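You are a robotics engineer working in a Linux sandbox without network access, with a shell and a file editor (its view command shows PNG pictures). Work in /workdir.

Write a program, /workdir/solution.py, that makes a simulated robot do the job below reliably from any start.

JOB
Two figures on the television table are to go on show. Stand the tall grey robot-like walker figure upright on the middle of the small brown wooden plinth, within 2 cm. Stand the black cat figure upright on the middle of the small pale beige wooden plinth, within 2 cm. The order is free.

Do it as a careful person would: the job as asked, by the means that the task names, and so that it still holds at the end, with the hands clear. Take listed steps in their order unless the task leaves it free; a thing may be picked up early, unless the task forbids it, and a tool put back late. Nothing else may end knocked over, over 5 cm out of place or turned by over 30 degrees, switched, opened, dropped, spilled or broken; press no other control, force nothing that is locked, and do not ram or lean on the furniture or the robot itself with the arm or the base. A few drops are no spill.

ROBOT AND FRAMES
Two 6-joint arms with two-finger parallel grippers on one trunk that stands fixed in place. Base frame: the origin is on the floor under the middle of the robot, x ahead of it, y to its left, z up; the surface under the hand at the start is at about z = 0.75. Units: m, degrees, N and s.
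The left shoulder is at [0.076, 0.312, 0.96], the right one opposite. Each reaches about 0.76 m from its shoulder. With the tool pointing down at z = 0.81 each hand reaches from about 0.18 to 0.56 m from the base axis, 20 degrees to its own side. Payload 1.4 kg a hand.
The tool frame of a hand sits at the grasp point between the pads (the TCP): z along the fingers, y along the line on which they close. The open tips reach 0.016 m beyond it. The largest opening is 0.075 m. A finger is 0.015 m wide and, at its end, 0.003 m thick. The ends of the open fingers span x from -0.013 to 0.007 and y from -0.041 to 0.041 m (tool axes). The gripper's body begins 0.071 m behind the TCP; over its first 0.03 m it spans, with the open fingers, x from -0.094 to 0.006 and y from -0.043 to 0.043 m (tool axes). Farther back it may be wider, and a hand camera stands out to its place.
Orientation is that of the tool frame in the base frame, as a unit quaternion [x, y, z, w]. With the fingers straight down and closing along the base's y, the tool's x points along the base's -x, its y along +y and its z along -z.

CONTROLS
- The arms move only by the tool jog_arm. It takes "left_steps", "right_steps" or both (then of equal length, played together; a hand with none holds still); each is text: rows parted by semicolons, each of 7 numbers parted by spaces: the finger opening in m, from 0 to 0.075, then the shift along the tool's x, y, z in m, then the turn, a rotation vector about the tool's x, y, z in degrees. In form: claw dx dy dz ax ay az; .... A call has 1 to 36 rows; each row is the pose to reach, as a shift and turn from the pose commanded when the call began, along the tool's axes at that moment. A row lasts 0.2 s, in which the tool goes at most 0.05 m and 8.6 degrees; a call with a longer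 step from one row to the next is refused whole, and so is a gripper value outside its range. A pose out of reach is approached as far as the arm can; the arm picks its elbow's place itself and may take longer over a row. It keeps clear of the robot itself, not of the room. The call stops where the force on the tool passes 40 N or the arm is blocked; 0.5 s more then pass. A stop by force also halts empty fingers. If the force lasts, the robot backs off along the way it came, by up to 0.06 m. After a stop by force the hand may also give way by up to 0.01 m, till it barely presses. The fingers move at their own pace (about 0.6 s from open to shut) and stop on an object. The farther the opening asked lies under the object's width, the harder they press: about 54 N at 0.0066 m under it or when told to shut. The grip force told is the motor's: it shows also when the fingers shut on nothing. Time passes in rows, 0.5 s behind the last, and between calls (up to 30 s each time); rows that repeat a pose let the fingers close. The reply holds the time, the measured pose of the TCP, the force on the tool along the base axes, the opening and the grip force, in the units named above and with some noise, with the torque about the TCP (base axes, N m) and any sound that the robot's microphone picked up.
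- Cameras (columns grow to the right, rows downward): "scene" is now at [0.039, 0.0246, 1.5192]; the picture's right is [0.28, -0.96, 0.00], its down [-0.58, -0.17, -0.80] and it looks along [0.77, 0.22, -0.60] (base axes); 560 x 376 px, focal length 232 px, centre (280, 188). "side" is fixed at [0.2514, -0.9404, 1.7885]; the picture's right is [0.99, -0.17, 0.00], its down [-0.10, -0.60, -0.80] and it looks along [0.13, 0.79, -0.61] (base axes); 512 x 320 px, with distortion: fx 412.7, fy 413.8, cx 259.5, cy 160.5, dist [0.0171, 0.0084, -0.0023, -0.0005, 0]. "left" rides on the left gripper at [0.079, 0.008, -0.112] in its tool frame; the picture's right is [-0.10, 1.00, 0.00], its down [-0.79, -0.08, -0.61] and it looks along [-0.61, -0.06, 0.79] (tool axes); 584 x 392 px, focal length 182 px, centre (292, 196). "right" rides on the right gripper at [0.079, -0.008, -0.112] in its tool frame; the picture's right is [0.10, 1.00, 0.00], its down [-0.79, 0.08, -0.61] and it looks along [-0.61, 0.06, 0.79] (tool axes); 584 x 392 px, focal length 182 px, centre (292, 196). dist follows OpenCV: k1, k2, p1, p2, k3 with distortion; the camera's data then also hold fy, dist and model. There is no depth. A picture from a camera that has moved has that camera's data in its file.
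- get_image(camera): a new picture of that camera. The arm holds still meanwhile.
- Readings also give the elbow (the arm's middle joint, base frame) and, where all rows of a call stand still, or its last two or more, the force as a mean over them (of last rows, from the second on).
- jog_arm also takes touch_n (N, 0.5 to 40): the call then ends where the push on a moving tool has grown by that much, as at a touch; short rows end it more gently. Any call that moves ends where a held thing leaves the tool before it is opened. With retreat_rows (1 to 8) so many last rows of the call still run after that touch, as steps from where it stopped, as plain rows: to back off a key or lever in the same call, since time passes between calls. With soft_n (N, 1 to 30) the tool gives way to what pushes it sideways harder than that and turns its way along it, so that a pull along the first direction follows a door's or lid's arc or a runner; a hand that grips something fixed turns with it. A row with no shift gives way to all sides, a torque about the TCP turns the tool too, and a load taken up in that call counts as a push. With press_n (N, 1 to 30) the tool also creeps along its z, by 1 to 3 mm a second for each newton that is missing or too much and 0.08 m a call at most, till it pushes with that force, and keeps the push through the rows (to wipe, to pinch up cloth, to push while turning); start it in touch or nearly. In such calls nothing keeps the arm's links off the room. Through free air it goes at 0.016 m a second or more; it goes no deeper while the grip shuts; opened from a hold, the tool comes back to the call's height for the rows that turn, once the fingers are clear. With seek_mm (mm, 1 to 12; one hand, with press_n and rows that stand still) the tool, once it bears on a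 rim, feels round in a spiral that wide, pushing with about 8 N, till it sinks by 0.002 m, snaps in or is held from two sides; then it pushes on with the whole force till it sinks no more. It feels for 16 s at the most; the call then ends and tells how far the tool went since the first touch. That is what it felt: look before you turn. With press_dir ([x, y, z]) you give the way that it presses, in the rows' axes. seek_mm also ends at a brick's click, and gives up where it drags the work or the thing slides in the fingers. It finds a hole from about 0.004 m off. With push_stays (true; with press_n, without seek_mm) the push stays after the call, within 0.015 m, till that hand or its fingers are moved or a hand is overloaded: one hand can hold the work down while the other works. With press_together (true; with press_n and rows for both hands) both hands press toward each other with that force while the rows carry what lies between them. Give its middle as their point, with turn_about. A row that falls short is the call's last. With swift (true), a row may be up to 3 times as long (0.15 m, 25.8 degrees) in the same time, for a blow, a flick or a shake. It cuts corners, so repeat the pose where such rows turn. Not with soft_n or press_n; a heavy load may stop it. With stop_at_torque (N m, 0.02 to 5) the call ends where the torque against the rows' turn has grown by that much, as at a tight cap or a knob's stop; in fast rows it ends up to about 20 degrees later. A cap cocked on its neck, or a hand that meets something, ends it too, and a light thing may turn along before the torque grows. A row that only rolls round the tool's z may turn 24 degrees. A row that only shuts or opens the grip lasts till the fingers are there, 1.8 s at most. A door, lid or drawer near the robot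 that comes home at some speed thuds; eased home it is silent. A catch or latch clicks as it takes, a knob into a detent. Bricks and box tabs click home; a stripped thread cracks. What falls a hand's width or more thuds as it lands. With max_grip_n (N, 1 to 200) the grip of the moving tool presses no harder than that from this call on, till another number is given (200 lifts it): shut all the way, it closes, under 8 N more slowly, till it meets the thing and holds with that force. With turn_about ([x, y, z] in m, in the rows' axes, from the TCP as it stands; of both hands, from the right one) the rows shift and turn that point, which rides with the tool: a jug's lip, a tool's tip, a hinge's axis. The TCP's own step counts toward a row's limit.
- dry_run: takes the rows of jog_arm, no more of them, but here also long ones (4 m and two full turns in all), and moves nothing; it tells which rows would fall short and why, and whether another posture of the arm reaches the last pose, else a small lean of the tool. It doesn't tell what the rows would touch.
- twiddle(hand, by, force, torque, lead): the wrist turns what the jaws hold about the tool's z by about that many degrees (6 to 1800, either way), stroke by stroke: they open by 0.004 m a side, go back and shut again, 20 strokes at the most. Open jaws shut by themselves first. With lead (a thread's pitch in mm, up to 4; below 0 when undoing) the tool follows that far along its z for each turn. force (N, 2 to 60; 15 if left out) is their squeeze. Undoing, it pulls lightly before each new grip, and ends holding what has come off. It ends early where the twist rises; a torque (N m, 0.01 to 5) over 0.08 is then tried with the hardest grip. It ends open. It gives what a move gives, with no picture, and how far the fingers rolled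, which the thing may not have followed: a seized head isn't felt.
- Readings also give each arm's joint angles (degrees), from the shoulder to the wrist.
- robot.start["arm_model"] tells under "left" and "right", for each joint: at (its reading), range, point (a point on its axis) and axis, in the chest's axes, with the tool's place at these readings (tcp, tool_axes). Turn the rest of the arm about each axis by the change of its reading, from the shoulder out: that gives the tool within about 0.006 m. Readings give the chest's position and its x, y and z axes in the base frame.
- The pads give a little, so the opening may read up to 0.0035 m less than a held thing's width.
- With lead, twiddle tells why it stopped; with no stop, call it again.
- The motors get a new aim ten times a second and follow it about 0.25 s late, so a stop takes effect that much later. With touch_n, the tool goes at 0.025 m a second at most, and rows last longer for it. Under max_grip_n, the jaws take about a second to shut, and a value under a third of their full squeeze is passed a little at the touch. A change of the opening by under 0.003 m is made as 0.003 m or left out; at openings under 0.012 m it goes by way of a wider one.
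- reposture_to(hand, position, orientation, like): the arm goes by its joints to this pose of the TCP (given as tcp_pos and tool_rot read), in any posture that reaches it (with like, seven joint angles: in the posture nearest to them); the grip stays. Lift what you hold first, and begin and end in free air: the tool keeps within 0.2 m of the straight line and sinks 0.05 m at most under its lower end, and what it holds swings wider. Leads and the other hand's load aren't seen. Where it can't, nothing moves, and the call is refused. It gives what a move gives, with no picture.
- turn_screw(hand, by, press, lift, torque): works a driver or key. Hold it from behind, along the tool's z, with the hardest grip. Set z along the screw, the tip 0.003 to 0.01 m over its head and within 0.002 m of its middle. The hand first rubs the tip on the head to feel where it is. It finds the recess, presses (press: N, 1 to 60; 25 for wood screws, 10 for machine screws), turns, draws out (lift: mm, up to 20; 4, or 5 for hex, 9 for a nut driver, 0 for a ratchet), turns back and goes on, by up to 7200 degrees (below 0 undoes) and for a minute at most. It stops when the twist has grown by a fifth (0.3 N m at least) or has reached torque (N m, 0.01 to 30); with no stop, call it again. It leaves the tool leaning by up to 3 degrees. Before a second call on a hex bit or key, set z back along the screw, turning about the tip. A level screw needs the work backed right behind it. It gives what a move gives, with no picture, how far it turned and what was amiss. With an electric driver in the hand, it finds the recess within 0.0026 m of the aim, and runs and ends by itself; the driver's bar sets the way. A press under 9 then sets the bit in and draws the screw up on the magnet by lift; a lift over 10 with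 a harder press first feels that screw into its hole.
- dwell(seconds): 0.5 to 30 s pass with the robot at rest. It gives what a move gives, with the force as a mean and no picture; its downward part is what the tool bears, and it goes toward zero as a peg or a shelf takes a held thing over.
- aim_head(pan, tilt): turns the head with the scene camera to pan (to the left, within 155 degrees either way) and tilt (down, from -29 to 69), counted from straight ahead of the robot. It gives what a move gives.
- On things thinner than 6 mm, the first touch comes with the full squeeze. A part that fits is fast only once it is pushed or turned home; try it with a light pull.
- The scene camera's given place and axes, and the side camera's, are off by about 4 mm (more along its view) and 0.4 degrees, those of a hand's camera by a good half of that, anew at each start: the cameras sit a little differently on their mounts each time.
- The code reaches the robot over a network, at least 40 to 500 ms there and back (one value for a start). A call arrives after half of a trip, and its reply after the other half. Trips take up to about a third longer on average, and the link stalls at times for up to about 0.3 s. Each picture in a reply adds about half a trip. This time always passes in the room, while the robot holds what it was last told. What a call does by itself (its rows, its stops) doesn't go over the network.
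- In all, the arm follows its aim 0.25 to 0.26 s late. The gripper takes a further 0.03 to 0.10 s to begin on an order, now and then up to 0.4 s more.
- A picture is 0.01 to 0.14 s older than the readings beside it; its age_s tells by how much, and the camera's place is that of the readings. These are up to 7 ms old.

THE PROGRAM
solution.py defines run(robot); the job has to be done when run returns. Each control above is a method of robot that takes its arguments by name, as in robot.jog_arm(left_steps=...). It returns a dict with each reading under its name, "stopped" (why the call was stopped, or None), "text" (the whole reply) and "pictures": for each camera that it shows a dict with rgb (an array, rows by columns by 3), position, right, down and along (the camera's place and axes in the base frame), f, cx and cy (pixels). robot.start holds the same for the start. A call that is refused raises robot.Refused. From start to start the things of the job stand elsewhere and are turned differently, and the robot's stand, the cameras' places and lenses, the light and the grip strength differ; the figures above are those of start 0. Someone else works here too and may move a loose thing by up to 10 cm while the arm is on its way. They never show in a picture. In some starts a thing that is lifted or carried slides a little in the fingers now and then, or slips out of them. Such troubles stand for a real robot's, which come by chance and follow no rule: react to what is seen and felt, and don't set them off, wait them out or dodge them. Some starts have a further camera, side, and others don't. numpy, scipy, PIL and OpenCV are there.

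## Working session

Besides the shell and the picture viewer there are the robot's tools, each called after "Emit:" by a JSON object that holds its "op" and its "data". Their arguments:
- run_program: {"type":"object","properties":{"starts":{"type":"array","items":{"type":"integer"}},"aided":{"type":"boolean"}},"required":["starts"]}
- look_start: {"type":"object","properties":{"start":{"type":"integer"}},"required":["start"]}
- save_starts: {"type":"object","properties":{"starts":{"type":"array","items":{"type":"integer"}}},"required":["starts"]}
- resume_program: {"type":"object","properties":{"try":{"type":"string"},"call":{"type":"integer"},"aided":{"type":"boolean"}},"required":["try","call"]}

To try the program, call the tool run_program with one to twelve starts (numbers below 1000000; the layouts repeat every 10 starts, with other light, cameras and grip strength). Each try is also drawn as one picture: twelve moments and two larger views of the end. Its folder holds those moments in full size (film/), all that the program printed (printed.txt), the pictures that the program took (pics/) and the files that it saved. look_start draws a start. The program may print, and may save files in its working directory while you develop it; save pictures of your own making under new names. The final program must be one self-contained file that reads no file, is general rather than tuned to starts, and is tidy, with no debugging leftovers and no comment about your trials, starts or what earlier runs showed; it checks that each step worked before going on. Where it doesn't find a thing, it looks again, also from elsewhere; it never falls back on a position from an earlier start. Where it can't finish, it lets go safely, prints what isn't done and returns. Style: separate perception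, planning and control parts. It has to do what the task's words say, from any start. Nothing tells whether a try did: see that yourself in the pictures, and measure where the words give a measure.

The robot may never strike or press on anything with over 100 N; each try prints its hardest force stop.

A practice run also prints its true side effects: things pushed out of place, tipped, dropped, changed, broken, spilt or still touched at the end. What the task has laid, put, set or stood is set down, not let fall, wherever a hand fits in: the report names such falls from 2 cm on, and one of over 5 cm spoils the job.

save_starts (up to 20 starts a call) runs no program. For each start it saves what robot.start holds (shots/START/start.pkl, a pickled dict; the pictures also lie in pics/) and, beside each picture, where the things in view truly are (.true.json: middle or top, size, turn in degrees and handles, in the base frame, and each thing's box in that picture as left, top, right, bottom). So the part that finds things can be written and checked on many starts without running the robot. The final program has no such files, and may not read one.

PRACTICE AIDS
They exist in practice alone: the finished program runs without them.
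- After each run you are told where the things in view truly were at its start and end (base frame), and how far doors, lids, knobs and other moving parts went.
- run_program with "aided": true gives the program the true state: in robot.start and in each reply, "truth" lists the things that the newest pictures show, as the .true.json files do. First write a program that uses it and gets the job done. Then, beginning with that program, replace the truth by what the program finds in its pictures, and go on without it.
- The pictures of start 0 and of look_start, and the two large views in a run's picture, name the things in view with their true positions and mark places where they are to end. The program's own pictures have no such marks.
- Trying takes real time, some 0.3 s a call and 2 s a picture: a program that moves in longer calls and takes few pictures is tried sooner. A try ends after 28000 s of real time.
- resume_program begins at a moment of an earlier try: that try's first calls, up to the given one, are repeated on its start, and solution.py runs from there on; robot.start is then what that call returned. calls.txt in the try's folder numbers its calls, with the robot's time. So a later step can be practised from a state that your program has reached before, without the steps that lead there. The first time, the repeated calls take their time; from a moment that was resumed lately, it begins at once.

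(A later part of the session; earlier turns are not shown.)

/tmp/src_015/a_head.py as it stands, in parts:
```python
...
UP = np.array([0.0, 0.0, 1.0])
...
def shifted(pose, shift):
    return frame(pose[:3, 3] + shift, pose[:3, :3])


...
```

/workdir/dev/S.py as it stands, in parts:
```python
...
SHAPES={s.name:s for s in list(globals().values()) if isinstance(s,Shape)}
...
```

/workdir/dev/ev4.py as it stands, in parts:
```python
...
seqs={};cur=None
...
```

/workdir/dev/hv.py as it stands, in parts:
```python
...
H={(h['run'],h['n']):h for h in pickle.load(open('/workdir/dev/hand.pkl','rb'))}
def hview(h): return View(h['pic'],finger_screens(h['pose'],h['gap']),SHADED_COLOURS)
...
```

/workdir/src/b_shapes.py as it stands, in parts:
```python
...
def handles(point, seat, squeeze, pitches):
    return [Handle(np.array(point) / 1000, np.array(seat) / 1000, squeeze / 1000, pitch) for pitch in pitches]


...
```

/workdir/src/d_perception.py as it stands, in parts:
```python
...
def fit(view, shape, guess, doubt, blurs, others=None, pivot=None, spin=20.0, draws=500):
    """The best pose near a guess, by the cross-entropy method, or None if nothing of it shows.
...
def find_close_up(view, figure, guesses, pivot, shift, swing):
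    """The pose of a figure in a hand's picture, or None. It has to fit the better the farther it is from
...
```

```bash
cd /workdir; cat src/e_planning.py src/f_control.py
```

```text
# ======================================================================================
# Planning: which figure first, with which hand, and by which way
# ======================================================================================

CARRY_HEIGHT = 0.026        # of a carried figure's foot over the table
HOVER = 0.018               # and over a plinth
EDGE_ZONE = 0.085           # nearer than this to a plinth's middle, a foot may be over its edge
STANDOFF = 0.11             # from where the hand starts towards a figure
ROOMY, TIGHT = 0.04, 0.006  # clearances that cost nothing, and that rule a way out

Grip = namedtuple("Grip", "cost figure hand handle pose")
Carry = namedtuple("Carry", "cost stops")


def park_joints(hand):
    return inverse(hand, frame([0.27, 0.44 * SIDE[hand], 1.22], tool_rotation(34 * SIDE[hand], 35)))


def peering_joints(hand):
    """With these the hand's camera looks down on the table from its side."""
    return inverse(hand, frame([0.29, 0.2 * SIDE[hand], 1.19], tool_rotation(-24 * SIDE[hand], 46)))


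def backed_off(pose, back, up=0.0):
    """The tool's pose drawn back level, and raised."""
    return shifted(pose, up * UP - back * turn("z", heading(pose[:3, 2]))[:, 0])


def gripping_pose(handle, pose, rotation):
    return frame(place(pose, handle.point) - rotation @ handle.seat, rotation)


def clearance(spheres, things):
    gaps = [(shape.distance(place(np.linalg.inv(pose), spheres[:, :3])) - spheres[:, 3]).min()
            for shape, pose in things.items()]
    return min(gaps, default=np.inf)


def tightness(gap):
    return np.inf if gap < TIGHT else 10 * max(0, 1 - gap / ROOMY) ** 2


def posture_cost(hand, joints, things):
    """Grows as the arm gets near a thing or the table, or is nearly stretched."""
    if joints is None:
        return np.inf
    spheres = arm_spheres(hand, joints)
    gap = min(clearance(spheres, things), 2 * ((spheres[:, 2] - spheres[:, 3]).min() - TABLE_Z - 0.018))
    return tightness(gap) + 3 * max(0, 1 - (joints[2] - LOWEST[2]) / 40) ** 2


def way_cost(hand, poses, things):
    worst = 0
    for pose in poses:
        worst = max(worst, posture_cost(hand, inverse(hand, pose), things))
        if worst == np.inf:
            break
    return worst


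def swing_cost(hand, start, end, things):
    return max(posture_cost(hand, joints, things) for joints in np.linspace(start, end, 9))


def hidden(eye, point, spheres):
    """Whether any of the spheres lies on the line from the eye to the point."""
    sight = point - eye
    along = np.clip((spheres[:, :3] - eye) @ sight / (sight @ sight), 0, 1)
    return (np.linalg.norm(eye + along[:, None] * sight - spheres[:, :3], axis=1) < spheres[:, 3] + 0.01).any()


def plan_entry(hand, standoff, things):
    """The cost of the best way between the parked arm and a pose, and the waypoint that it passes."""
    best = np.inf, None
    for back, up in ((0.03, 0.07), (0.05, 0.12), (0, 0.12), (0.09, 0.16), (0.06, 0.03)):
        entry = backed_off(standoff, back, up)
        cost = way_cost(hand, line(standoff, entry, 0.03), things)
        if cost < best[0]:
            cost = max(cost, swing_cost(hand, park_joints(hand), inverse(hand, entry), things))
            best = min(best, (cost, entry), key=lambda item: item[0])
        if best[0] < 0.1:
            break
    return best


def plan_exit(hand, pose, things):
    """Poses by which the open hand leaves a figure, up to one from which it can swing to its park."""
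    near = [shape for shape, at in things.items() if apart(at, pose) < 0.06]
    ways = [backed_off(pose, back, up) for back, up in ((0.08, 0.03), (0.06, 0.06), (0.02, 0.09), (0, 0.05))]
    ways = [way for way in ways if inverse(hand, way) is not None]
    if not ways:
        return []
    clear = min(ways, key=lambda way: round(min(way_cost(hand, line(pose, way, 0.03), without(things, *near)), 99)))
    entry = plan_entry(hand, clear, things)[1]
    return [clear] if entry is None else [clear, entry]


def within_reach(hand, goal):
    """A gripping pose, drawn back towards the finger tips if the arm would be stretched."""
    for back in (0, 0.003, 0.006, 0.009, 0.012):
        joints = inverse(hand, backed_off(goal, back))
        if joints is not None and joints[2] > LOWEST[2] + 17:
            break
    return backed_off(goal, back)


def aligned_grip(grip, seen):
    """The planned grip, set square to the figure as the hand sees it, as far as the arm's reach allows."""
    for share in (1, 0.5, 0):
        rotation = between(np.eye(4), frame(UP, levelling(seen).T), share)[:3, :3] @ grip.pose[:3, :3]
        goal = gripping_pose(grip.handle, seen, rotation)
        if posture_cost(grip.hand, inverse(grip.hand, goal), {}) < 1:
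            break
    return within_reach(grip.hand, goal)


def nearest_plinth(pose, things):
    return min((apart(pose, things[plinth]) for plinth in PLINTH_OF.values() if plinth in things), default=1.0)


def carried(pose, things):
    """A figure upright at this place, low over the table but clear of the plinths."""
    height = np.interp(nearest_plinth(pose, things), [0.09, 0.14], [PLINTH_HEIGHT + HOVER, CARRY_HEIGHT])
    return frame([*pose[:2, 3], TABLE_Z + height], levelling(pose) @ pose[:3, :3])


def lifted(hand, pose, things):
    """Where a figure is after the lift, which also draws it in a little."""
    return carried(shifted(pose, 0.015 * turn("z", heading(shoulder(hand) - pose[:3, 3]))[:, 0]), things)


def plan_grips(figure, things, failed):
    """The ways to take a standing figure, best first. Those like a failed one come later."""
    pose, rest, grips = things[figure], without(things, figure), []
    for hand, offset, (rank, handle) in itertools.product(SIDE, (0, 12, -12, 24, -24, 38, -38),
                                                          enumerate(figure.handles)):
        rotation = tool_rotation(heading(pose[:3, 3] - shoulder(hand)) + offset, handle.pitch)
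        grip = gripping_pose(handle, pose, rotation)
        way = [lifted(hand, pose, things) @ np.linalg.inv(pose) @ grip, grip]
        way += line(grip, backed_off(grip, STANDOFF), 0.04)
        cost = way_cost(hand, way, rest) + abs(offset) / 40 + 0.15 * rank
        cost += sum(other.figure is figure and other.pose[:3, 2] @ grip[:3, 2] > 0.99 for other in failed)
        if cost < np.inf:
            grips.append(Grip(cost, figure, hand, handle, grip))
    return sorted(grips, key=lambda grip: grip.cost)


def leg_cost(figure, hand, hold, start, end, things):
    """Cost of carrying a figure straight between two poses; `hold` is its pose in the tool's frame."""
    poses, tool = [carried(pose, things) for pose in line(start, end, 0.025)], np.linalg.inv(hold)
    things = without(things, figure, PLINTH_OF[figure])
    gap = clearance(np.vstack([moved_spheres(pose, figure.spheres) for pose in poses]), things)
    gap = max(gap, TIGHT) if gap > clearance(moved_spheres(start, figure.spheres), things) - 0.001 else gap
    cost = tightness(gap)
    return cost if cost == np.inf else max(cost, way_cost(hand, [pose @ tool for pose in poses], things))


def stages(start, via, end):
    """Where to pause and look: often, but never with the foot over the plinth's edge, where it couldn't stand."""
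    corners = [start, via] if apart(via, end) > EDGE_ZONE else [start]
    distance = apart(corners[-1], end)
    if distance > EDGE_ZONE + 0.015:
        corners.append(between(end, corners[-1], EDGE_ZONE / distance))
    return [pose for a, b in zip(corners, corners[1:]) for pose in line(a, b, 0.058)] + [end]


def plan_carry(figure, hand, hold, start, things, eye):
    """The best poses for a lifted figure to pass, the last one over its plinth, or None."""
    plinth = things[PLINTH_OF[figure]][:3, 3]
    rest, tool = without(things, figure, PLINTH_OF[figure]), np.linalg.inv(hold)
    radial = heading(plinth - shoulder(hand)) - heading((start @ tool)[:3, 2])
    ends = []
    for offset in (0, 15, -15, 30, -30, 45, -45):
        end = carried(frame(plinth, turn("z", radial + offset) @ start[:3, :3]), things)
        down = shifted(end, -HOVER * UP) @ tool
        cost = way_cost(hand, [end @ tool, down] + line(down, backed_off(down, 0.08, 0.04), 0.03), rest)
        if cost < np.inf:
            spheres = arm_spheres(hand, inverse(hand, down))
            rim = plinth + [[-0.035, 0, 0.03], [-0.01, 0.03, 0.03], [-0.01, -0.03, 0.03]]
            cost += 0.7 * sum(hidden(eye, point, spheres) for point in rim)
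            ends.append((cost + abs(offset) / 60, end))
    best = Carry(np.inf, None)
    for end_cost, end in sorted(ends, key=lambda item: item[0])[:3]:
        across = turn("z", heading(end[:3, 3] - start[:3, 3]))[:, 1]
        for aside, share in [(0, 0.5)] + list(itertools.product((0.04, -0.04, 0.08, -0.08, 0.13, -0.13),
                                                                (0.5, 0.2, 0.8))):
            cost = end_cost + 8 * abs(aside)
            via = shifted(between(start, end, share), aside * across)
            if cost < best.cost and (aside == 0 or apart(via, end) > EDGE_ZONE):
                cost += max(leg_cost(figure, hand, hold, *leg, things) for leg in ((start, via), (via, end)))
                best = min(best, Carry(cost, stages(start, via, end)), key=lambda carry: carry.cost)
    return best if best.stops else None


def plan_move(figure, things, eye, failed):
    """The best grip for taking a figure to its plinth, with the cost of the whole move, or None."""
    best, tried = None, dict.fromkeys(SIDE, 0)
    for grip in plan_grips(figure, things, failed):
        if tried[grip.hand] == 4 or (best and grip.cost > best.cost):
            continue
        cost = grip.cost + plan_entry(grip.hand, backed_off(grip.pose, STANDOFF), things)[0]
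        if cost == np.inf:
            continue
        tried[grip.hand] += 1
        hold = np.linalg.inv(grip.pose) @ things[figure]
        carry = plan_carry(figure, grip.hand, hold, lifted(grip.hand, things[figure], things), things, eye)
        if carry and (not best or cost + carry.cost < best.cost):
            best = grip._replace(cost=cost + carry.cost)
    return best


def on_plinth(figure, things):
    """The pose in which a figure is to end."""
    return shifted(things[PLINTH_OF[figure]], PLINTH_HEIGHT * UP)


def plan_next(figures, things, eye, failed):
    """The grip to begin with, such that the figure still to come can be moved as well."""
    options = []
    for figure in figures:
        first = plan_move(figure, things, eye, failed)
        if first:
            later = [plan_move(other, {**things, figure: on_plinth(figure, things)}, eye, failed)
                     for other in figures if other is not figure]
            options.append((first.cost + sum(move.cost if move else 100 for move in later), first))
    return min(options, key=lambda option: option[0])[1] if options else None


# ======================================================================================
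# Control: the link to the robot, and arms that close the loop round their soft joints
# ======================================================================================

DEAD_BAND = np.array([0.2, 0.45, 0.3, 0.35, 0.3, 0.22])  # by which each joint trails its command
GIVE = np.array([0.77, 0.35, 4.4])  # of shoulder, elbow and wrist, in degrees for each newton metre
MOST_LAG = 0.055                    # an arm that creeps along farther behind its command counts as blocked
MOST_ROWS = 36


class Setback(Exception):
    """A step did not work out."""


class Stopped(Setback):
    """The robot ended a move early."""


class Link:
    """The robot and its latest readings."""

    def __init__(self, robot):
        self.robot, self.readings = robot, dict(robot.start)

    def call(self, control, **arguments):
        try:
            reply = getattr(self.robot, control)(**arguments)
        except self.robot.Refused as refusal:
            raise Setback(f"{control} was refused: {refusal}") from None
        self.readings.update(reply)
        return reply

    def picture(self, camera):
        return self.call("get_image", camera=camera)["pictures"][camera]


class Arm:
    """One arm. Rows count from the commanded pose, so that is kept track of, as the joints' `aim`."""

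    def __init__(self, link, hand):
        self.link, self.hand, self.opening, self.load = link, hand, OPEN, 0
        self.aim, self.slack = self.joints, np.zeros(6)

    def _read(self, name):
        return self.link.readings[f"{self.hand}_{name}"]

    @property
    def pose(self):
        return frame(self._read("tcp_pos"), Rotation.from_quat(self._read("tool_rot")).as_matrix())

    @property
    def joints(self):
        solved = inverse(self.hand, self.pose)
        return np.delete(self._read("joint angles"), 2) if solved is None else solved

    @property
    def gap(self):
        return self._read("finger_gap")

    @property
    def holding(self):
        return self.opening + 0.0015 < self.gap < OPEN - 0.01

    @property
    def parked(self):
        return np.abs(self.joints - park_joints(self.hand)).max() < 5

    def _droop(self, joints):
        """By how much each joint gives way under the load."""
        pose, points = linkage(self.hand, joints)
        levers = (pose[:3, 3] - points[:3]) @ turn("z", -SIDE[self.hand] * joints[0])[:, 0]
        return self.load * np.r_[0, GIVE * levers, 0, 0]

    def _send(self, aims):
        """Command these joint angles one after the other, in rows that are short enough."""
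        aims = np.vstack([np.linspace(a, b, len(line(forward(self.hand, a), forward(self.hand, b), 0.035)) + 1)[1:]
                          for a, b in zip([self.aim, *aims], aims)])
        for first in range(0, len(aims), MOST_ROWS):
            batch, origin = aims[first:first + MOST_ROWS], np.linalg.inv(forward(self.hand, self.aim))
            steps = [origin @ forward(self.hand, aim) for aim in batch]
            rows = [[self.opening, *step[:3, 3], *rotation_vector(step[:3, :3])] for step in steps]
            text = ";".join(" ".join(f"{value:.5f}" for value in row) for row in rows)
            reply = self.link.call("jog_arm", **{f"{self.hand}_steps": text})
            self.aim = batch[-1]
            if reply["stopped"] or any("out of reach" in key for key in reply):
                self.aim, self.slack, self.load = self.joints, np.zeros(6), 0
                raise Stopped(f"the {self.hand} arm didn't get through: {reply['stopped'] or 'out of reach'}")

    def _follow(self, path):
        """Pass these joint angles, with each joint commanded ahead by as much as it trails."""
        last = self.joints
        rest, aims = self.aim - last + self._droop(last) - self.slack, []
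        for joints in path:
            moving = np.abs(joints - last) > 0.08
            self.slack = np.where(moving, np.sign(joints - last) * DEAD_BAND, self.slack)
            last = np.where(moving, joints, last)
            aims.append(np.clip(joints + rest - self._droop(joints) + self.slack, LOWEST - 0.7, HIGHEST + 0.7))
        self._send(aims)

    def _straight(self, goal, step):
        path = [inverse(self.hand, pose) for pose in line(self.pose, goal, step)]
        if any(joints is None for joints in path):
            raise Setback(f"the {self.hand} arm can't reach there")
        self._follow(path)

    def swing(self, goal):
        """Go through free air, with all joints turning evenly."""
        poses = [forward(self.hand, joints) for joints in np.linspace(self.joints, goal, 30)]
        count = max(len(line(a, b, 0.001)) for a, b in zip(poses, poses[1:]))
        self._follow(np.linspace(self.joints, goal, count + 1)[1:])

    def go(self, goal, within=0.002, step=0.012, leg=0.06):
        """Go straight to a pose, in legs between which the sag is made up for, and settle there."""
        for waypoint in line(self.pose, goal, leg):
            self._straight(waypoint, step)
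        for _ in range(4):
            error = goal[:3, 3] - self.pose[:3, 3]
            lag = forward(self.hand, self.aim)[:3, 3] - self.pose[:3, 3]
            if np.linalg.norm(error) < within or np.linalg.norm(lag + error) > MOST_LAG:
                break
            self._straight(goal, step)

    def bear(self, weight):
        """Take up a weight or hand it over, without moving."""
        before = self._droop(self.joints)
        self.load = weight
        self._send(np.linspace(self.aim, self.aim + before - self._droop(self.joints), 4)[1:])

    def lower(self, least, most):
        """Go down till what is held stands on something. Tells whether it does."""
        start, behind = self.pose, 0
        if least > 0.003:
            self._straight(shifted(start, -least * UP), 0.005)
        while start[2, 3] - self.pose[2, 3] < most:
            height = self.pose[2, 3]
            self._straight(frame([*start[:2, 3], height - 0.003], start[:3, :3]), 0.01)
            behind = max(0, behind + 0.002 - (height - self.pose[2, 3]))
            if behind > 0.0045:
                return True
        return False

    def set_fingers(self, opening):
        self.opening = opening
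        self._send([self.aim] * 3)

    def release(self):
        """Open the fingers, and rise again if the hand sinks once nothing props it up."""
        pose, self.load = self.pose, 0
        self.set_fingers(OPEN)
        if self.pose[2, 3] < pose[2, 3] - 0.005:
            self.go(shifted(pose, 0.004 * UP), within=0.005)

    def park(self):
        """Swing aside, and there let the commanded pose be known exactly again."""
        if self.pose[2, 3] < TABLE_Z:
            x, y = self.pose[:2, 3]
            self.go(frame([x - 0.03, y, TABLE_Z + 0.065], turn("y", -10) @ self.pose[:3, :3]), 0.02, 0.03)
        joints = park_joints(self.hand)
        self.swing(joints)
        pose = forward(self.hand, joints)
        self.link.call("reposture_to", hand=self.hand, position=pose[:3, 3].tolist(),
                       orientation=Rotation.from_matrix(pose[:3, :3]).as_quat().tolist(),
                       like=np.insert(joints, 2, 0).tolist())
        self.aim, self.slack = joints, np.zeros(6)
```

```bash
cd /workdir; cat src/g_task.py; cat dev/trace.py; cat dev/build.sh
```

```text
# ======================================================================================
# The task
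# ======================================================================================

WORK_AREA, NEAR_AREA = (0.3, 0.82, -0.4, 0.55), (0.3, 0.68, -0.4, 0.55)
LOOSE_THINGS = {CAT: WORK_AREA, WALKER: WORK_AREA, BEIGE_PLINTH: NEAR_AREA, BROWN_PLINTH: NEAR_AREA}
OBSTACLES = {LOUDSPEAKER: (0.55, 0.95, -0.45, 0.45), CARD: WORK_AREA}
HEAD_POSES = ({"pan": 8, "tilt": 45}, {"pan": -20, "tilt": 36}, {"pan": 32, "tilt": 52})
MOVED = 0.012        # a shift that calls for a new plan
WELL_PLACED = 0.012  # from the middle of the plinth
ROUNDS = 24


def stands_on_plinth(figure, things):
    plinth = PLINTH_OF[figure]
    return (figure in things and plinth in things and apart(things[figure], things[plinth]) < 0.03
            and abs(things[figure][2, 3] - TABLE_Z - PLINTH_HEIGHT) < 0.001)


def unfinished(things):
    return [figure for figure, plinth in PLINTH_OF.items()
            if not (stands_on_plinth(figure, things) and apart(things[figure], things[plinth]) < WELL_PLACED)]


class Lookout:
    """Keeps track of where the things are."""

    def __init__(self, link, arms):
        self.link, self.arms, self.things, self.eye = link, arms, {}, None

    def view(self, camera="scene"):
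        if camera in self.arms:
            arm = self.arms[camera]
            return View(self.link.picture(camera), finger_screens(arm.pose, arm.gap), SHADED_COLOURS)
        screens = [points for arm in self.arms.values() for points in arm_screens(arm.hand, arm.joints)]
        return View(self.link.picture(camera), screens)

    def missing(self):
        return [shape for shape in LOOSE_THINGS if shape not in self.things]

    def survey(self):
        """Find everything anew, with the arms parked. What doesn't show is looked for from elsewhere."""
        before, self.things = self.things, {}
        for head_pose in HEAD_POSES:
            self.link.call("aim_head", **head_pose)
            view = self.view()
            self.eye = view.eye
            self.recognise(view, before)
            if not self.missing():
                break
        if head_pose is not HEAD_POSES[0]:
            self.link.call("aim_head", **HEAD_POSES[0])
        if self.missing():
            self.look_from_elsewhere(before)
        self.things = {**without(before, *LOOSE_THINGS), **self.things}

    def recognise(self, view, before):
        """Add what this view shows. A plinth under its figure is taken to be where it was."""
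        for figure, plinth in PLINTH_OF.items():
            if plinth in before and plinth not in self.things and figure not in self.things:
                pose = find_on_plinth(view, figure, before)
                if pose is not None:
                    self.things.update({figure: pose, plinth: before[plinth]})
        for shape, area in without({**LOOSE_THINGS, **OBSTACLES}, *self.things).items():
            pose = find(view, shape, area, self.things)
            if pose is not None:
                self.things[shape] = pose

    def look_from_elsewhere(self, before):
        """Let the other cameras tell where to look closer with the head's, which is the most exact."""
        scene = self.view()
        for camera in ["side"] * ("side" in self.link.robot.start["pictures"]) + list(self.arms):
            view = self.view(camera) if camera == "side" else self.peer(self.arms[camera])
            for shape in self.missing():
                hint = find(view, shape, LOOSE_THINGS[shape], self.things)
                if hint is not None:
                    seen = fit(scene, shape, hint, [0.02, 0.02, 0, 0, 0, 0], (2, 1, 0), self.things)
                    self.things[shape] = seen.pose if seen and seen.score > 0.6 * shape.least_score else hint
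            if not self.missing():
                return

    def peer(self, arm):
        """A view of the table from a raised hand."""
        arm.swing(peering_joints(arm.hand))
        view = self.view(arm.hand)
        arm.park()
        return view

    def check(self, view, shapes, needed):
        """Look again at these things. Tells whether any was moved. One that is gone is forgotten."""
        moved = False
        for shape in shapes:
            pose = find_again(view, shape, self.things[shape], without(self.things, shape))
            if pose is None:
                del self.things[shape]
            else:
                moved |= apart(pose, self.things[shape]) > MOVED
                self.things[shape] = pose
        for shape in needed:
            if shape not in self.things:
                raise Setback(f"the {shape.name} is no longer where it was")
        return moved

    def loose(self):
        """The things that stand free on the table."""
        covered = [PLINTH_OF[figure] for figure in PLINTH_OF if stands_on_plinth(figure, self.things)]
        return [shape for shape in LOOSE_THINGS if shape in self.things and shape not in covered
                and self.things[shape][2, 3] < TABLE_Z + 0.005]

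    def from_hand(self, arm, figure, guess, shift, swing):
        """Where the hand's camera sees a figure, by the arm's own reckoning."""
        pose = find_close_up(self.view(arm.hand), figure, guess, arm.pose[:3, 3], shift, swing)
        if pose is None:
            raise Setback(f"the {arm.hand} hand doesn't see the {figure.name}")
        return pose


class Transfer:
    """One figure's way from the table to its plinth."""

    def __init__(self, lookout, grip):
        self.lookout, self.grip, self.arm = lookout, grip, lookout.arms[grip.hand]
        self.figure, self.plinth = grip.figure, PLINTH_OF[grip.figure]
        self.hold = None    # the figure's true pose, from the tool's as it is read
        self.grasp = None   # its pose in the tool's frame, as the hand's camera sees it
        self.refuge = None  # the last place on its way where it could stand
        self.aloft = False

    @property
    def pose(self):
        return self.arm.pose @ self.hold

    def believe(self, position):
        self.hold = np.linalg.inv(self.arm.pose) @ frame(position, self.pose[:3, :3])

    def run(self):
        self.take()
        self.lift()
        for _ in range(3):
            self.carry()
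            if self.set_down():
                self.let_go()
                return
        raise Setback(f"the {self.plinth.name} keeps being moved")

    def take(self):
        """Come up to the figure in stages, steering by the hand's camera, and grip it."""
        arm, figure, lookout, grip = self.arm, self.figure, self.lookout, self.grip
        standoff = backed_off(grip.pose, STANDOFF)
        arm.swing(inverse(arm.hand, plan_entry(arm.hand, standoff, lookout.things)[1]))
        self.expect_no_change()
        arm.go(standoff, within=0.005, step=0.02)
        seen = lookout.things[figure]
        for back, shift, swing in ((0.055, 0.01, 4), (0, 0.005, 2)):
            self.expect_no_change()
            seen = lookout.from_hand(arm, figure, seen, shift, swing)
            arm.go(backed_off(aligned_grip(grip, seen), back))
        for _ in range(3):
            seen = lookout.from_hand(arm, figure, seen, 0.004, 1.5)
            goal = within_reach(arm.hand, gripping_pose(grip.handle, seen, arm.pose[:3, :3]))
            if np.linalg.norm(goal[:3, 3] - arm.pose[:3, 3]) < 0.004:
                break
            arm.go(goal)
        arm.set_fingers(grip.handle.squeeze)
        self.feel()
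        self.grasp = np.linalg.inv(arm.pose) @ lookout.from_hand(arm, figure, seen, 0.003, 1.5)
        self.hold = np.linalg.inv(arm.pose) @ lookout.things[figure]

    def expect_no_change(self):
        if self.lookout.check(self.lookout.view(), self.lookout.loose(), (self.figure, self.plinth)):
            raise Setback("something was moved")

    def feel(self):
        if not self.arm.holding:
            raise Setback(f"the fingers don't hold the {self.figure.name}")

    def look_at_grasp(self):
        """See whether the figure has slid in the fingers, and allow for that."""
        arm, point = self.arm, self.grip.handle.point
        grasp = np.linalg.inv(arm.pose) @ self.lookout.from_hand(arm, self.figure, arm.pose @ self.grasp, 0.003, 2)
        slide = np.linalg.norm(place(grasp, point) - place(self.grasp, point))
        if slide > 0.006 or grasp[:3, 2] @ self.grasp[:3, 2] < np.cos(np.radians(6)):
            self.hold, self.grasp = self.hold @ np.linalg.inv(self.grasp) @ grasp, grasp

    def look(self):
        """See how the figure sits in the hand and where it is. Tells whether another thing was moved."""
        figure, lookout = self.figure, self.lookout
        if nearest_plinth(self.pose, lookout.things) > EDGE_ZONE - 0.01:
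            self.refuge = carried(self.pose, lookout.things)
        self.look_at_grasp()
        view = lookout.view()
        seen = fit(view, figure, self.pose, [0.005, 0.005, 0, 1.5, 1.5, 0], (1, 0), lookout.things, spin=5)
        if seen and seen.score > 0.7 * figure.least_score and seen.shown > 0.12:
            self.believe(seen.pose[:3, 3])
        lookout.things[figure] = self.pose
        return lookout.check(view, [shape for shape in lookout.loose() if shape is not figure], (self.plinth,))

    def take_weight(self, aloft):
        self.aloft = aloft
        self.arm.bear(self.figure.weight if aloft else 0)

    def bring(self, goal, within, step):
        """Move the figure to a pose. A stop lets it sag; if it is still in the hand, take it up and go on."""
        try:
            self.arm.go(goal @ np.linalg.inv(self.hold), within, step, leg=0.12)
        except Stopped:
            self.feel()
            self.look_at_grasp()
            self.take_weight(True)
            self.arm.go(goal @ np.linalg.inv(self.hold), 2 * within, step, leg=0.12)
        self.feel()

    def lift(self):
        self.refuge = carried(self.pose, self.lookout.things)
        self.take_weight(True)
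        self.bring(lifted(self.arm.hand, self.pose, self.lookout.things), 0.008, 0.008)
        self.look()

    def carry(self):
        """Go to over the plinth, looking after each stage and planning anew if anything was moved."""
        stops, things = [], self.lookout.things
        for _ in range(20):
            if not stops:
                start = carried(self.pose, things)
                plan = plan_carry(self.figure, self.arm.hand, self.hold, start, things, self.lookout.eye)
                if plan is None:
                    raise Setback(f"there is no way to the {self.plinth.name}")
                stops = plan.stops
            self.bring(carried(stops.pop(0), things), 0.006, 0.014)
            if self.look():
                stops = []
            elif not stops:
                return
        raise Setback(f"the {self.figure.name} doesn't get to its plinth")

    def set_down(self):
        """Centre the figure over the plinth and lower it till it stands. False if the plinth was moved."""
        things, top = self.lookout.things, TABLE_Z + PLINTH_HEIGHT
        for _ in range(3):
            if apart(self.pose, things[self.plinth]) > 0.003:
                self.bring(frame([*things[self.plinth][:2, 3], top + 0.012], self.pose[:3, :3]), 0.002, 0.006)
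                if self.look():
                    return False
            height = self.pose[2, 3] - top
            if self.arm.lower(height - 0.006, height + 0.018):
                self.take_weight(False)
                self.feel()
                self.believe([*self.pose[:2, 3], top])
                self.look()
                if apart(self.pose, things[self.plinth]) < 0.007:
                    return True
                self.take_weight(True)
            self.bring(frame([*self.pose[:2, 3], top + 0.012], self.pose[:3, :3]), 0.003, 0.006)
        raise Setback(f"the {self.figure.name} doesn't come to stand on its plinth")

    def let_go(self):
        self.lookout.things[self.figure] = frame([*self.pose[:2, 3], TABLE_Z + PLINTH_HEIGHT],
                                                 levelling(self.pose) @ self.pose[:3, :3])
        self.arm.release()

    def abandon(self):
        """Stand a lifted figure where it is safe, and open the fingers without sweeping a lost one aside."""
        arm = self.arm
        if self.aloft and arm.holding:
            if apart(self.pose, self.refuge) > 0.03:
                attempt(self.take_weight, True)
                attempt(self.bring, self.refuge, 0.006, 0.014)
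            attempt(arm.lower, 0, 0.08) or attempt(arm.lower, 0, 0.04)
            attempt(self.take_weight, False)
        elif self.aloft:
            attempt(self.take_weight, False)
            attempt(arm.go, backed_off(arm.pose, 0.01, 0.03), 0.01)
        if arm.opening < OPEN:
            attempt(arm.release)


def attempt(step, *arguments):
    """Take a step that may fail. Tells whether it got through."""
    try:
        step(*arguments)
    except Setback as setback:
        print(f"Setback: {setback}.")
        return False
    return True


def withdraw(arm, things):
    """Draw the open hand away from whatever is between its fingers, and park it."""
    if not arm.parked:
        for pose in plan_exit(arm.hand, arm.pose, things):
            arm.go(pose, within=0.01, step=0.02)
        arm.park()


def run(robot):
    link = Link(robot)
    arms = {hand: Arm(link, hand) for hand in SIDE}
    lookout, failed = Lookout(link, arms), []
    for arm in arms.values():
        attempt(arm.park) or attempt(arm.park)
    attempt(lookout.survey)
    for _ in range(ROUNDS):
        figures = [figure for figure in unfinished(lookout.things)
                   if figure in lookout.things and PLINTH_OF[figure] in lookout.things]
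        grip = plan_next(figures, lookout.things, lookout.eye, failed)
        if grip is None:
            break
        transfer = Transfer(lookout, grip)
        if not attempt(transfer.run):
            transfer.abandon()
            failed += [grip] * (transfer.hold is None)
        attempt(withdraw, transfer.arm, lookout.things) or attempt(withdraw, transfer.arm, lookout.things)
        attempt(lookout.survey)
    for figure in unfinished(lookout.things):
        print(f"Not done: the {figure.name} isn't seen on the middle of the {PLINTH_OF[figure].name}.")




# ---------------------------------------------------------------- dev trace
import pickle, time, traceback
LOG, _T = [], {}
def _tp(t):
    if 'figure' in t['name']:
        R=turn('z',t['yaw']-90);off=[0,-.0025,0] if 'cat' in t['name'] else [0,0,0]
        return frame(np.array(t['centre'])+R@off-[0,0,t['size'][2]/2],R)
    return frame(np.array(t['centre'])-[0,0,t['size'][2]/2],turn('z',t['yaw']))
def _f(v,k=1000): return '['+' '.join('%.0f'%(x*k) for x in v)+']'
def _say(*a):
    print('#%d t%.0f'%(_T['n'],_T['link'].readings.get('time_s',0)),*a)
def _tr(shape,pose):
    nm={CAT:'cat figure',WALKER:'walker figure'}.get(shape,'plinth' if 'plinth' in shape.name else '')
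    c=[t for t in _T.get('truth',[]) if t['name']==nm and t['size'][2]<.2]
    if not c: return ''
    t=min(c,key=lambda t:apart(_tp(t),pose))
    return 'err %s tilt %s'%(_f(pose[:3,3]-_tp(t)[:3,3]),t.get('tilt'))
_call=Link.call
def _c(self,control,**a):
    _T['link']=self;_T['n']=_T.get('n',0)+1
    w=time.time();r=_call(self,control,**a);w=time.time()-w
    if r.get('truth') and (control!='get_image' or a['camera']=='scene'): _T['truth']=r['truth']
    LOG.append(dict(n=_T['n'],control=control,args=a,reply=r,state={k:v for k,v in self.readings.items() if k not in('pictures','truth','text','arm_model')},notes=[],wall=w))
    for k in r:
        if 'sound' in k or 'reach' in k: _say('  !',k,r[k])
    if r.get('stopped'): _say('  ! stopped',r['stopped'])
    return r
Link.call=_c
_fit=fit
def fit(view,shape,guess,doubt,blurs,others=None,**k):
    s=_fit(view,shape,guess,doubt,blurs,others,**k)
    if not _T.get('quiet'):
        LOG[-1]['notes'].append((shape.name,guess,s and tuple(s),{o.name:p for o,p in (others or {}).items()}))
        _say('   fit',LOG[-1]['args'].get('camera'),shape.name,s and 'score %.2f shown %.2f at %s d %s lean %.1f %s'%(s.score,s.shown,_f(s.pose[:3,3]),_f(s.pose[:3,3]-guess[:3,3]),lean(s.pose),_tr(shape,s.pose)))
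    return s
_fcu=find_close_up
def find_close_up(view,shape,guess,*a):
    _T['quiet']=1;p=_fcu(view,shape,guess,*a);_T['quiet']=0
    s=p is not None and rate(view,shape,p);hd=[0,0,.8*shape.height]
    LOG[-1]['notes'].append((shape.name,guess,s and tuple(s),{}))
    if s: _T['hand']=p
    _say('   hand',shape.name,s and 'score %.2f d %s lean %.1f %s'%(s.score,_f(place(p,hd)-place(guess,hd)),lean(p),_tr(shape,p)))
    return p
_search=search
def search(view,shape,area,*a,**k):
    _T['quiet']=1;r=_search(view,shape,area,*a,**k);_T['quiet']=0
    if r: LOG[-1]['notes'].append((shape.name,r[0].pose,tuple(r[0]),{}))
    _say('   search',shape.name,*['%.2f/%.2f %s y%.0f'%(s.score,s.shown,_f(s.pose[:2,3]),heading(s.pose[:3,0])) for s in r[:3]],r and _tr(shape,r[0].pose))
    return r
def _wrap(cls,name,show=None):
    f=getattr(cls,name)
    def g(self,*a,**k):
        n=_T.get('n',0)
        if not show and _T.get('link'): _say(cls.__name__+'.'+name)
        r=f(self,*a,**k)
        if show: _say(' ',name,'(%d calls)'%(_T['n']-n),show(self,r,*a))
        return r
    setattr(cls,name,g)
_wrap(Arm,'go',lambda s,r,g,*a:'%s at %s off %s %.1fdeg J3 %.0f lag %s F %s'%(s.hand,_f(s.pose[:3,3]),_f(s.pose[:3,3]-g[:3,3]),np.linalg.norm(rotation_vector(s.pose[:3,:3].T@g[:3,:3])),s.joints[2],_f(s.aim-s.joints,10),_f(s._read('ft_force'),1)))
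_wrap(Arm,'lower',lambda s,r,*a:'%s -> %s at %s'%(_f(a[:2]),r,_f(s.pose[:3,3])))
_wrap(Arm,'set_fingers',lambda s,r,*a:'gap %.4f at %s'%(s.gap,_f(s.pose[:3,3])))
_wrap(Arm,'park',lambda s,r,*a:s.hand)
for _k,_v in list(vars(Transfer).items()):
    if _k in('take','lift','carry','set_down','let_go','abandon'): _wrap(Transfer,_k)
_wrap(Transfer,'look',lambda s,r:'head in hand %s gap %.1f foot %s lean %.1f %s'%(_f(place(np.linalg.inv(s.arm.pose)@_T['hand'],s.grip.handle.point)),s.arm.gap*1000,_f(s.pose[:3,3]),lean(s.pose),_tr(s.figure,s.pose)))
_plan=plan_next
def plan_next(*a):
    g=_plan(*a)
    _say('PLAN',g and '%s %s cost %.1f pitch %.0f az %.0f'%(g.figure.name,g.hand,g.cost,np.degrees(np.arcsin(-g.pose[2,2])),heading(g.pose[:3,2])))
    return g
_run=run
def run(robot):
    import builtins,io,contextlib
    out=io.StringIO();t0=time.process_time();w0=time.time()
    try:
        with contextlib.redirect_stdout(out): _run(robot)
    except BaseException: out.write(traceback.format_exc())
    pickle.dump(LOG,open('log.pkl','wb'));open('trace.txt','w').write(out.getvalue())
    print('\n'.join(l[:150] for l in out.getvalue().split('\n') if l and (l[0]!='#' or ' ! ' in l))[-900:],'| calls',_T['n'],'cpu %.0f wall %.0f'%(time.process_time()-t0,time.time()-w0))
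cd /workdir; cat src/*.py > solution.py; [ "$1" = dev ] && cat dev/trace.py >> solution.py; [ -n "$2" ] && cat dev/$2 >> solution.py; python3 -c "import solution" && rm -rf __pycache__
```

```bash
cd /workdir/dev; cat ev4.py; echo ------; cat hs.py; echo ------; cat hv.py; echo ------; cat S.py; ls; ls -la hand.pkl
```

```text
from hv import *
from multiprocessing import Pool
seqs={};cur=None
for k,h in H.items():
    if h['gap']>.07: cur=None;continue
    if cur is None or cur[0]!=k[0]: cur=k;seqs[cur]=[]
    seqs[cur].append(k)
def job(key):
    h=H[key];sh=SHAPES[h['name']];pt=sh.handles[0].point
    p=find_close_up(hview(h),sh,[h['fits'][-1][0]],h['pose'][:3,3],.003,1.5)
    if p is None: return key,[]
    g0=np.linalg.inv(h['pose'])@p;out=[]
    for k in seqs[key][1:]:
        h=H[k];v=hview(h);guess=h['pose']@g0
        s0=fit(v,sh,guess,[.0007]*3+[.4]*3,(0,),pivot=h['pose'][:3,3],spin=1)
        p=find_close_up(v,sh,slid_poses(guess,h['pose']),h['pose'][:3,3],.003,2)
        if p is None: out.append((k[1],s0.score,0,0,0));continue
        out.append((k[1],s0.score,rate(v,sh,p).score,1000*np.linalg.norm(place(p,pt)-place(guess,pt)),np.degrees(np.arccos(min(1,p[:3,2]@guess[:3,2]))),1000*(place(p,pt)-place(guess,pt))[2],1000*(h['gap']-H[key]['gap'])))
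    return key,out
if __name__=='__main__':
    R=Pool(2).map(job,[k for k in seqs if k[0][:3]!='015' or H[k]['name']=='walker'],1);pickle.dump(R,open('ev4.pkl','wb'))
    for key,out in R:
        s=' '.join('#%d %.2f%+.2f %.0fmm(z%.0f) %.0fdeg g%.1f|'%(o[0],o[1],o[2]-o[1],o[3],o[5],o[4],o[6]) for o in out if len(o)>5 and (o[3]>6 or o[4]>5))
        if s: print(key,H[key]['name'],s[:330])
    G=np.array([o[2]-o[1] for key,out in R for o in out if len(o)>5 and o[3]<=6 and o[4]<=5]);print(len(G),np.percentile(G,[50,90,99,100]))
------
# collect hand pictures with guess + fits -> hand.pkl
from S import *
out=[]
for d in sorted(sum([glob.glob(f'/workdir/runs/{p}*') for p in sys.argv[1:]],[])):
    if not os.path.exists(d+'/log.pkl'): continue
    L=rlog(os.path.basename(d));T=None
    for n,e in L.items():
        if e['control']!='get_image' or e['args']['camera'] not in SIDE:
            if e['reply'].get('truth'): T=e['reply']['truth']
            continue
        if not e['notes']: continue
        c=e['args']['camera'];name,guess=e['notes'][0][:2]
        tt=[t for t in (T or []) if t['name']==name+' figure' and t['size'][2]<.2]
        out.append(dict(run=os.path.basename(d),n=n,hand=c,pic=e['reply']['pictures'][c],pose=st_pose(e,c),gap=e['state'][c+'_finger_gap'],name=name,guess=guess,fits=[x[2] for x in e['notes']],true=tt and tt[0]))
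pickle.dump(out,open('hand.pkl','wb'));print(len(out))
------
from S import *
H={(h['run'],h['n']):h for h in pickle.load(open('/workdir/dev/hand.pkl','rb'))}
def hview(h): return View(h['pic'],finger_screens(h['pose'],h['gap']),SHADED_COLOURS)
def hcrop(h,poses,lab='',K=1.2,w=260,ht=300):
    v=hview(h);sh=SHAPES[h['name']];im=cv2.resize(gam(h['pic']['rgb'],.6),None,fx=2,fy=2,interpolation=cv2.INTER_CUBIC)
    for po,col in zip(poses,((0,255,0),(255,0,0),(0,128,255))):
        t=v.template(sh,po,samples=1500)
        if t is not None:
            for u in ((v.pixels(place(po,t.points[t.layers<12]))+.5)*2).astype(int): cv2.circle(im,tuple(int(x) for x in u),1,col,-1)
    x0=292-w//2+ (0);im=im[0:2*ht,2*x0:2*(x0+w)][::-1,::-1]
    im=np.ascontiguousarray(cv2.resize(im,None,fx=K/2,fy=K/2,interpolation=cv2.INTER_AREA));cv2.putText(im,'%s %d %s'%(h['run'][2:].replace('start',''),h['n'],lab),(2,14),0,.5,(255,255,0),1);return im
def sheet(name,ims,c=5):
    ims=list(ims)
    while len(ims)%c: ims.append(ims[0]*0)
    save(name,np.vstack([np.hstack(ims[k:k+c]) for k in range(0,len(ims),c)]))
------
import os,glob
os.environ['OMP_NUM_THREADS']=os.environ['OPENBLAS_NUM_THREADS']='1'
exec(compile(''.join(open(f).read() for f in sorted(glob.glob('/workdir/src/*.py'))),'/workdir/solution.py','exec'))
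import pickle,json,time,sys
cv2.setNumThreads(1)
from u import tile,save,gam,load
def tpose(t):
    if 'figure' in t['name']:
        R=turn('z',t['yaw']-90);off=[0,-.0025,0] if 'cat' in t['name'] else [0,0,0]
        return frame(np.array(t['centre'])+R@off-[0,0,t['size'][2]/2],R)
    return frame(np.array(t['centre'])-[0,0,t['size'][2]/2],turn('z',t['yaw']))
def truth(T):
    W={};pl=sorted([t for t in T if t['name']=='plinth'],key=lambda t:t['centre'][1])
    if len(pl)==2: W[BEIGE_PLINTH],W[BROWN_PLINTH]=tpose(pl[0]),tpose(pl[1])
    for t in T:
        if t['name']=='cat figure':W[CAT]=tpose(t)
        if t['name']=='walker figure' and t['size'][2]<.2:W[WALKER]=tpose(t)
    return W
def shot(i):
    d=f'/workdir/shots/{i}';return pickle.load(open(d+'/start.pkl','rb')),truth(json.load(open(d+'/pics/000_scene.true.json'))['things'])
SHOTS=sorted(int(os.path.basename(d)) for d in glob.glob('/workdir/shots/*'))
def overlay(pic,items,K=3,pad=10,view=None,crop=True):
    v=view or View(pic);im=cv2.resize(gam(pic['rgb'],.7),None,fx=K,fy=K,interpolation=cv2.INTER_CUBIC);U=[]
    for sh,po in items:
        t=v.template(sh,po,samples=1000)
        U.append(v.pixels(place(po,sh.hull)))
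        if t is None: continue
        for u in ((v.pixels(place(po,t.points[t.layers<12]))+.5)*K).astype(int): im[u[1],u[0]]=(0,255,0)
    if crop:
        U=np.vstack(U);lo=np.maximum((U.min(0)-pad)*K,0).astype(int);hi=((U.max(0)+pad)*K).astype(int);im=im[lo[1]:hi[1],lo[0]:hi[0]]
    return np.ascontiguousarray(im[::-1,::-1] if pic['down'][2]>0 else im)
SHAPES={s.name:s for s in list(globals().values()) if isinstance(s,Shape)}
def rlog(run):
    d=f'/workdir/runs/{run}';return {e['n']:e for e in pickle.load(open(d+'/log.pkl','rb'))}
def st_pose(e,h): return frame(e['state'][h+'_tcp_pos'],Rotation.from_quat(e['state'][h+'_tool_rot']).as_matrix())
def st_joints(e,h):
    q=inverse(h,st_pose(e,h));return np.delete(e['state'][h+'_joint angles'],2) if q is None else q
def eview(e):
    c=e['args']['camera'];p=e['reply']['pictures'][c]
    sc=finger_screens(st_pose(e,c),e['state'][c+'_finger_gap']) if c in SIDE else [x for h in SIDE for x in arm_screens(h,st_joints(e,h))]
    return p,View(p,sc)
def show(e,K=2,box=None,scr=True,items=None):
    p,v=eview(e)
    items=items if items is not None else [(SHAPES[n],s[0]) for n,g,s,o in e['notes'] if s]
    im=overlay(dict(p,down=[0,0,-1]),items,K,view=v,crop=False)
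    if scr:
        m=cv2.resize(v.screened,(im.shape[1],im.shape[0]),interpolation=cv2.INTER_NEAREST)
        im[cv2.morphologyEx(m,cv2.MORPH_GRADIENT,np.ones((2,2)))>0]=(255,0,255)
    if box: im=im[box[1]*K:box[3]*K,box[0]*K:box[2]*K]
    im=np.ascontiguousarray(im[::-1,::-1] if p['down'][2]>0 else im)
    cv2.putText(im,str(e['n']),(5,18),0,.6,(255,255,0),2);return im
def jl(L,a,b,h):
    np.set_printoptions(precision=1,suppress=True,linewidth=200)
    for n in range(a,b+1):
        e=L[n]
        if e['control']!='jog_arm': continue
        rows=e['args'].get(h+'_steps','').split(';');last=np.array(rows[-1].split(),float)
        R=st_pose(L[n-1],h)[:3,:3];s=e['state']
        t=[(x['name'][:3],x['centre'],x['tilt']) for x in e['reply'].get('truth',[]) if 'figure' in x['name'] and x['size'][2]<.2 and np.hypot(*(np.array(x['centre'])-s[h+'_tcp_pos'])[:2])<.12]
        print(n,'t',s['time_s'],len(rows),'cmd',R@last[1:4]*1000,'at',np.array(s[h+'_tcp_pos'])*1000,st_joints(e,h)[1:4],'F',s[h+'_ft_force'],'gap',s[h+'_finger_gap'],t,(e['reply']['stopped'] or '')[:40])
S.py
bl.py
build.sh
cat.pkl
ev1.py
ev2.py
ev3.pkl
ev3.py
ev3b.py
ev4.pkl
ev4.py
ex1.py
ex2.py
ex3.py
ex4.py
ex5.py
fit0.py
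fit1.py
hand.pkl
hs.py
ht.py
hv.py
k0.py
kin.py
lib.py
mv.py
old
shapes.py
sl.py
t.py
t1.py
t2.py
trace.py
u.py
walker.pkl
-rw-r--r-- 1 agent agent 563370531 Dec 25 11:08 hand.pkl
```

```bash
cd /workdir/dev; cat > ev5.py <<'EOF'
from hv import *
from multiprocessing import Pool
from ev4 import seqs
def job(key):
    h=H[key];sh=SHAPES[h['name']];pt=sh.handles[0].point
    p=find_close_up(hview(h),sh,[h['fits'][-1][0]],h['pose'][:3,3],.003,1.5)
    if p is None: return key,[]
    g0=np.linalg.inv(h['pose'])@p;out=[]
    for k in seqs[key][1:]:
        h=H[k];v=hview(h);guess=h['pose']@g0
        ds=np.arange(-.004,.018,.002)
        sc=[]
        for d in ds:
            s=fit(v,sh,shifted(guess,-d*UP),[.0007]*3+[.4]*3,(0,),pivot=h['pose'][:3,3],spin=1,draws=200)
            sc.append(s.score if s else 0)
        out.append((k[1],sc[2],max(sc)-sc[2],1000*ds[np.argmax(sc)],1000*(h['gap']-H[key]['gap'])))
    return key,out
if __name__=='__main__':
    R=Pool(2).map(job,[k for k in seqs if H[k]['name']=='walker'],1)
    for key,out in R:
        print(key[0],key[1],' '.join('%.0f(%+.2f,g%.1f)'%(o[3],o[2],o[4]) if o[3] else '0' for o in out)[:200])
EOF
time python3 ev5.py
```

```text
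015_start1 112 -2(+0.13,g0.0) -2(+0.07,g0.0) 0 -4(+0.07,g0.0) -2(+0.12,g0.0) 0 0 0
015_start10 83 -2(+0.13,g-0.1) -2(+0.08,g-0.1) 4(+0.13,g-0.1) 2(+0.11,g-0.1) -2(+0.00,g-0.1) 6(+0.07,g-0.1) 2(+0.07,g-0.1) 0
015_start12 54 0 -4(+0.00,g0.0) 0 0 0 2(+0.01,g0.0) 4(+0.01,g-0.9) 2(+0.04,g-1.8)
015_start13 110 
015_start13 137 0
015_start13 166 0 6(+0.34,g-0.8) 8(+0.31,g-0.8)
015_start13 204 -2(+0.04,g0.0) -2(+0.00,g0.0) -2(+0.08,g0.0) -4(+0.03,g0.0) 2(+0.04,g0.0) 2(+0.03,g0.0) 2(+0.02,g0.0)
015_start14 26 0 0 2(+0.13,g0.0) -2(+0.05,g0.0) 4(+0.05,g0.0) 0 2(+0.16,g-0.3) 2(+0.01,g-0.3)
015_start15 72 0 0 0 0 -2(+0.06,g0.0) -4(+0.08,g0.0) 2(+0.09,g0.0) 2(+0.01,g0.0)
015_start16 23 0 0 0 -2(+0.00,g0.0) 2(+0.01,g0.0) 0 2(+0.08,g0.0) 2(+0.05,g0.0)
015_start17 82 -2(+0.04,g0.0) -2(+0.02,g0.0) 2(+0.07,g0.0) -2(+0.04,g0.0) 0 -4(+0.12,g0.0) -4(+0.05,g0.0) -2(+0.20,g0.0)
015_start18 72 -2(+0.06,g0.0) 0 0 2(+0.03,g0.0) -2(+0.03,g0.0) 0 -4(+0.06,g0.0) -4(+0.07,g0.0)
015_start19 24 0 2(+0.00,g0.0) 0 -2(+0.07,g-0.3) 0 -2(+0.07,g-0.3) 2(+0.01,g-0.3) -2(+0.12,g-0.3)
016_start1 73 -4(+0.02,g0.0)
016_start12 78 -4(+0.05,g0.0)
016_start12 111 
016_start12 148 2(+0.02,g0.0) 0 -2(+0.04,g0.0) 0 0 2(+0.02,g-1.1) 0
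016_start13 73 2(+0.18,g0.0) 2(+0.06,g0.0) -4(+0.00,g0.0) 0 2(+0.10,g0.0) 2(+0.02,g0.0) 0 -2(+0.10,g0.0) 0
016_start20 75 0 0 -4(+0.05,g0.0) 0 2(+0.03,g0.0) 0 2(+0.02,g0.0) 0 2(+0.06,g0.0)
016_start21 79 0 -4(+0.06,g0.0) 0 2(+0.07,g0.0) 0 0 -2(+0.12,g0.0) -4(+0.02,g0.0) -2(+0.02,g0.0)
016_start22 77 
016_start22 104 -2(+0.03,g0.0)
016_start22 145 -2(+0.04,g0.0) -2(+0.05,g0.0) -4(+0.25,g-0.4) -2(+0.13,g-0.4) 0 0 -2(+0.00,g-0.4) 2(+0.03,g-0.4)
016_start23 82 -4(+0.02,g-0.2) -2(+0.03,g-0.2) 2(+0.02,g-0.2) 0 -4(+0.04,g-0.2) 0 2(+0.04,g-0.2) 0 0
016_start24 26 -2(+0.00,g0.0) 0 0 -2(+0.02,g0.0) -4(+0.07,g0.0) 0 2(+0.03,g0.0) 2(+0.10,g0.0)
016_start25 64 0 -2(+0.14,g0.0) -2(+0.10,g0.0) 0 -2(+0.03,g0.0) -2(+0.06,g0.0) 0 -2(+0.11,g0.0) 0
016_start26 253 -2(+0.05,g0.0) -2(+0.03,g0.0) -2(+0.02,g0.0) 0 2(+0.10,g0.0) 2(+0.14,g0.0) -2(+0.17,g0.0) -2(+0.03,g0.0) -4(+0.07,g-0.1)
016_start27 62 0 -2(+0.06,g0.0) -4(+0.02,g0.0) 0 2(+0.02,g0.0) 0 0 -2(+0.04,g-0.1) -2(+0.05,g-0.1)
016_start28 85 -2(+0.03,g0.0) -2(+0.07,g-0.7) 0 2(+0.02,g-0.7) 2(+0.11,g-0.7) 0 2(+0.10,g-0.7) 0 0
017_start1 73 0 0 2(+0.11,g0.0) 0 -2(+0.15,g0.0) -2(+0.07,g0.0) 0 -2(+0.05,g0.0)
017_start22 173 0 -2(+0.12,g0.0) 2(+0.06,g0.0) 2(+0.04,g0.0) 0 2(+0.02,g0.0) 0 -2(+0.00,g0.0) 0
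017_start26 25 -2(+0.02,g0.0) 2(+0.04,g0.0) 0 -2(+0.04,g0.0) -2(+0.03,g0.0) 2(+0.04,g-0.2) 2(+0.01,g-0.2) -2(+0.10,g-0.2)
017_start26 88 0 4(+0.02,g0.0) -4(+0.12,g0.0) 0
017_start28 70 4(+0.04,g0.0) 6(+0.05,g0.0) 0 -2(+0.09,g0.0) 4(+0.09,g0.0) -2(+0.11,g0.0) 0 -2(+0.08,g0.0)
017_start31 78 -2(+0.08,g0.0) 0 -2(+0.02,g0.0) 0 -2(+0.03,g0.0) -2(+0.06,g0.0) 0 0 -2(+0.10,g0.0)
017_start36 24 -2(+0.00,g0.0) 0 2(+0.05,g0.0) -2(+0.01,g0.0) 0 -2(+0.01,g0.0) -2(+0.09,g0.0) -2(+0.16,g0.0)
017_start37 65 2(+0.08,g0.0) 0 0 0 2(+0.08,g0.0) 0 -2(+0.04,g0.0) -2(+0.04,g0.0) -2(+0.07,g-0.1)
017_start46 22 0
017_start46 54 0 2(+0.01,g0.0) 0 2(+0.02,g0.0) 2(+0.07,g0.0) 0 2(+0.13,g0.0) 4(+0.10,g0.0) 4(+0.20,g-0.8) 4(+0.09,g-0.8) 4(+0.23,g-0.8)
real	0m35.601s
user	1m6.685s
sys	0m1.400s
```

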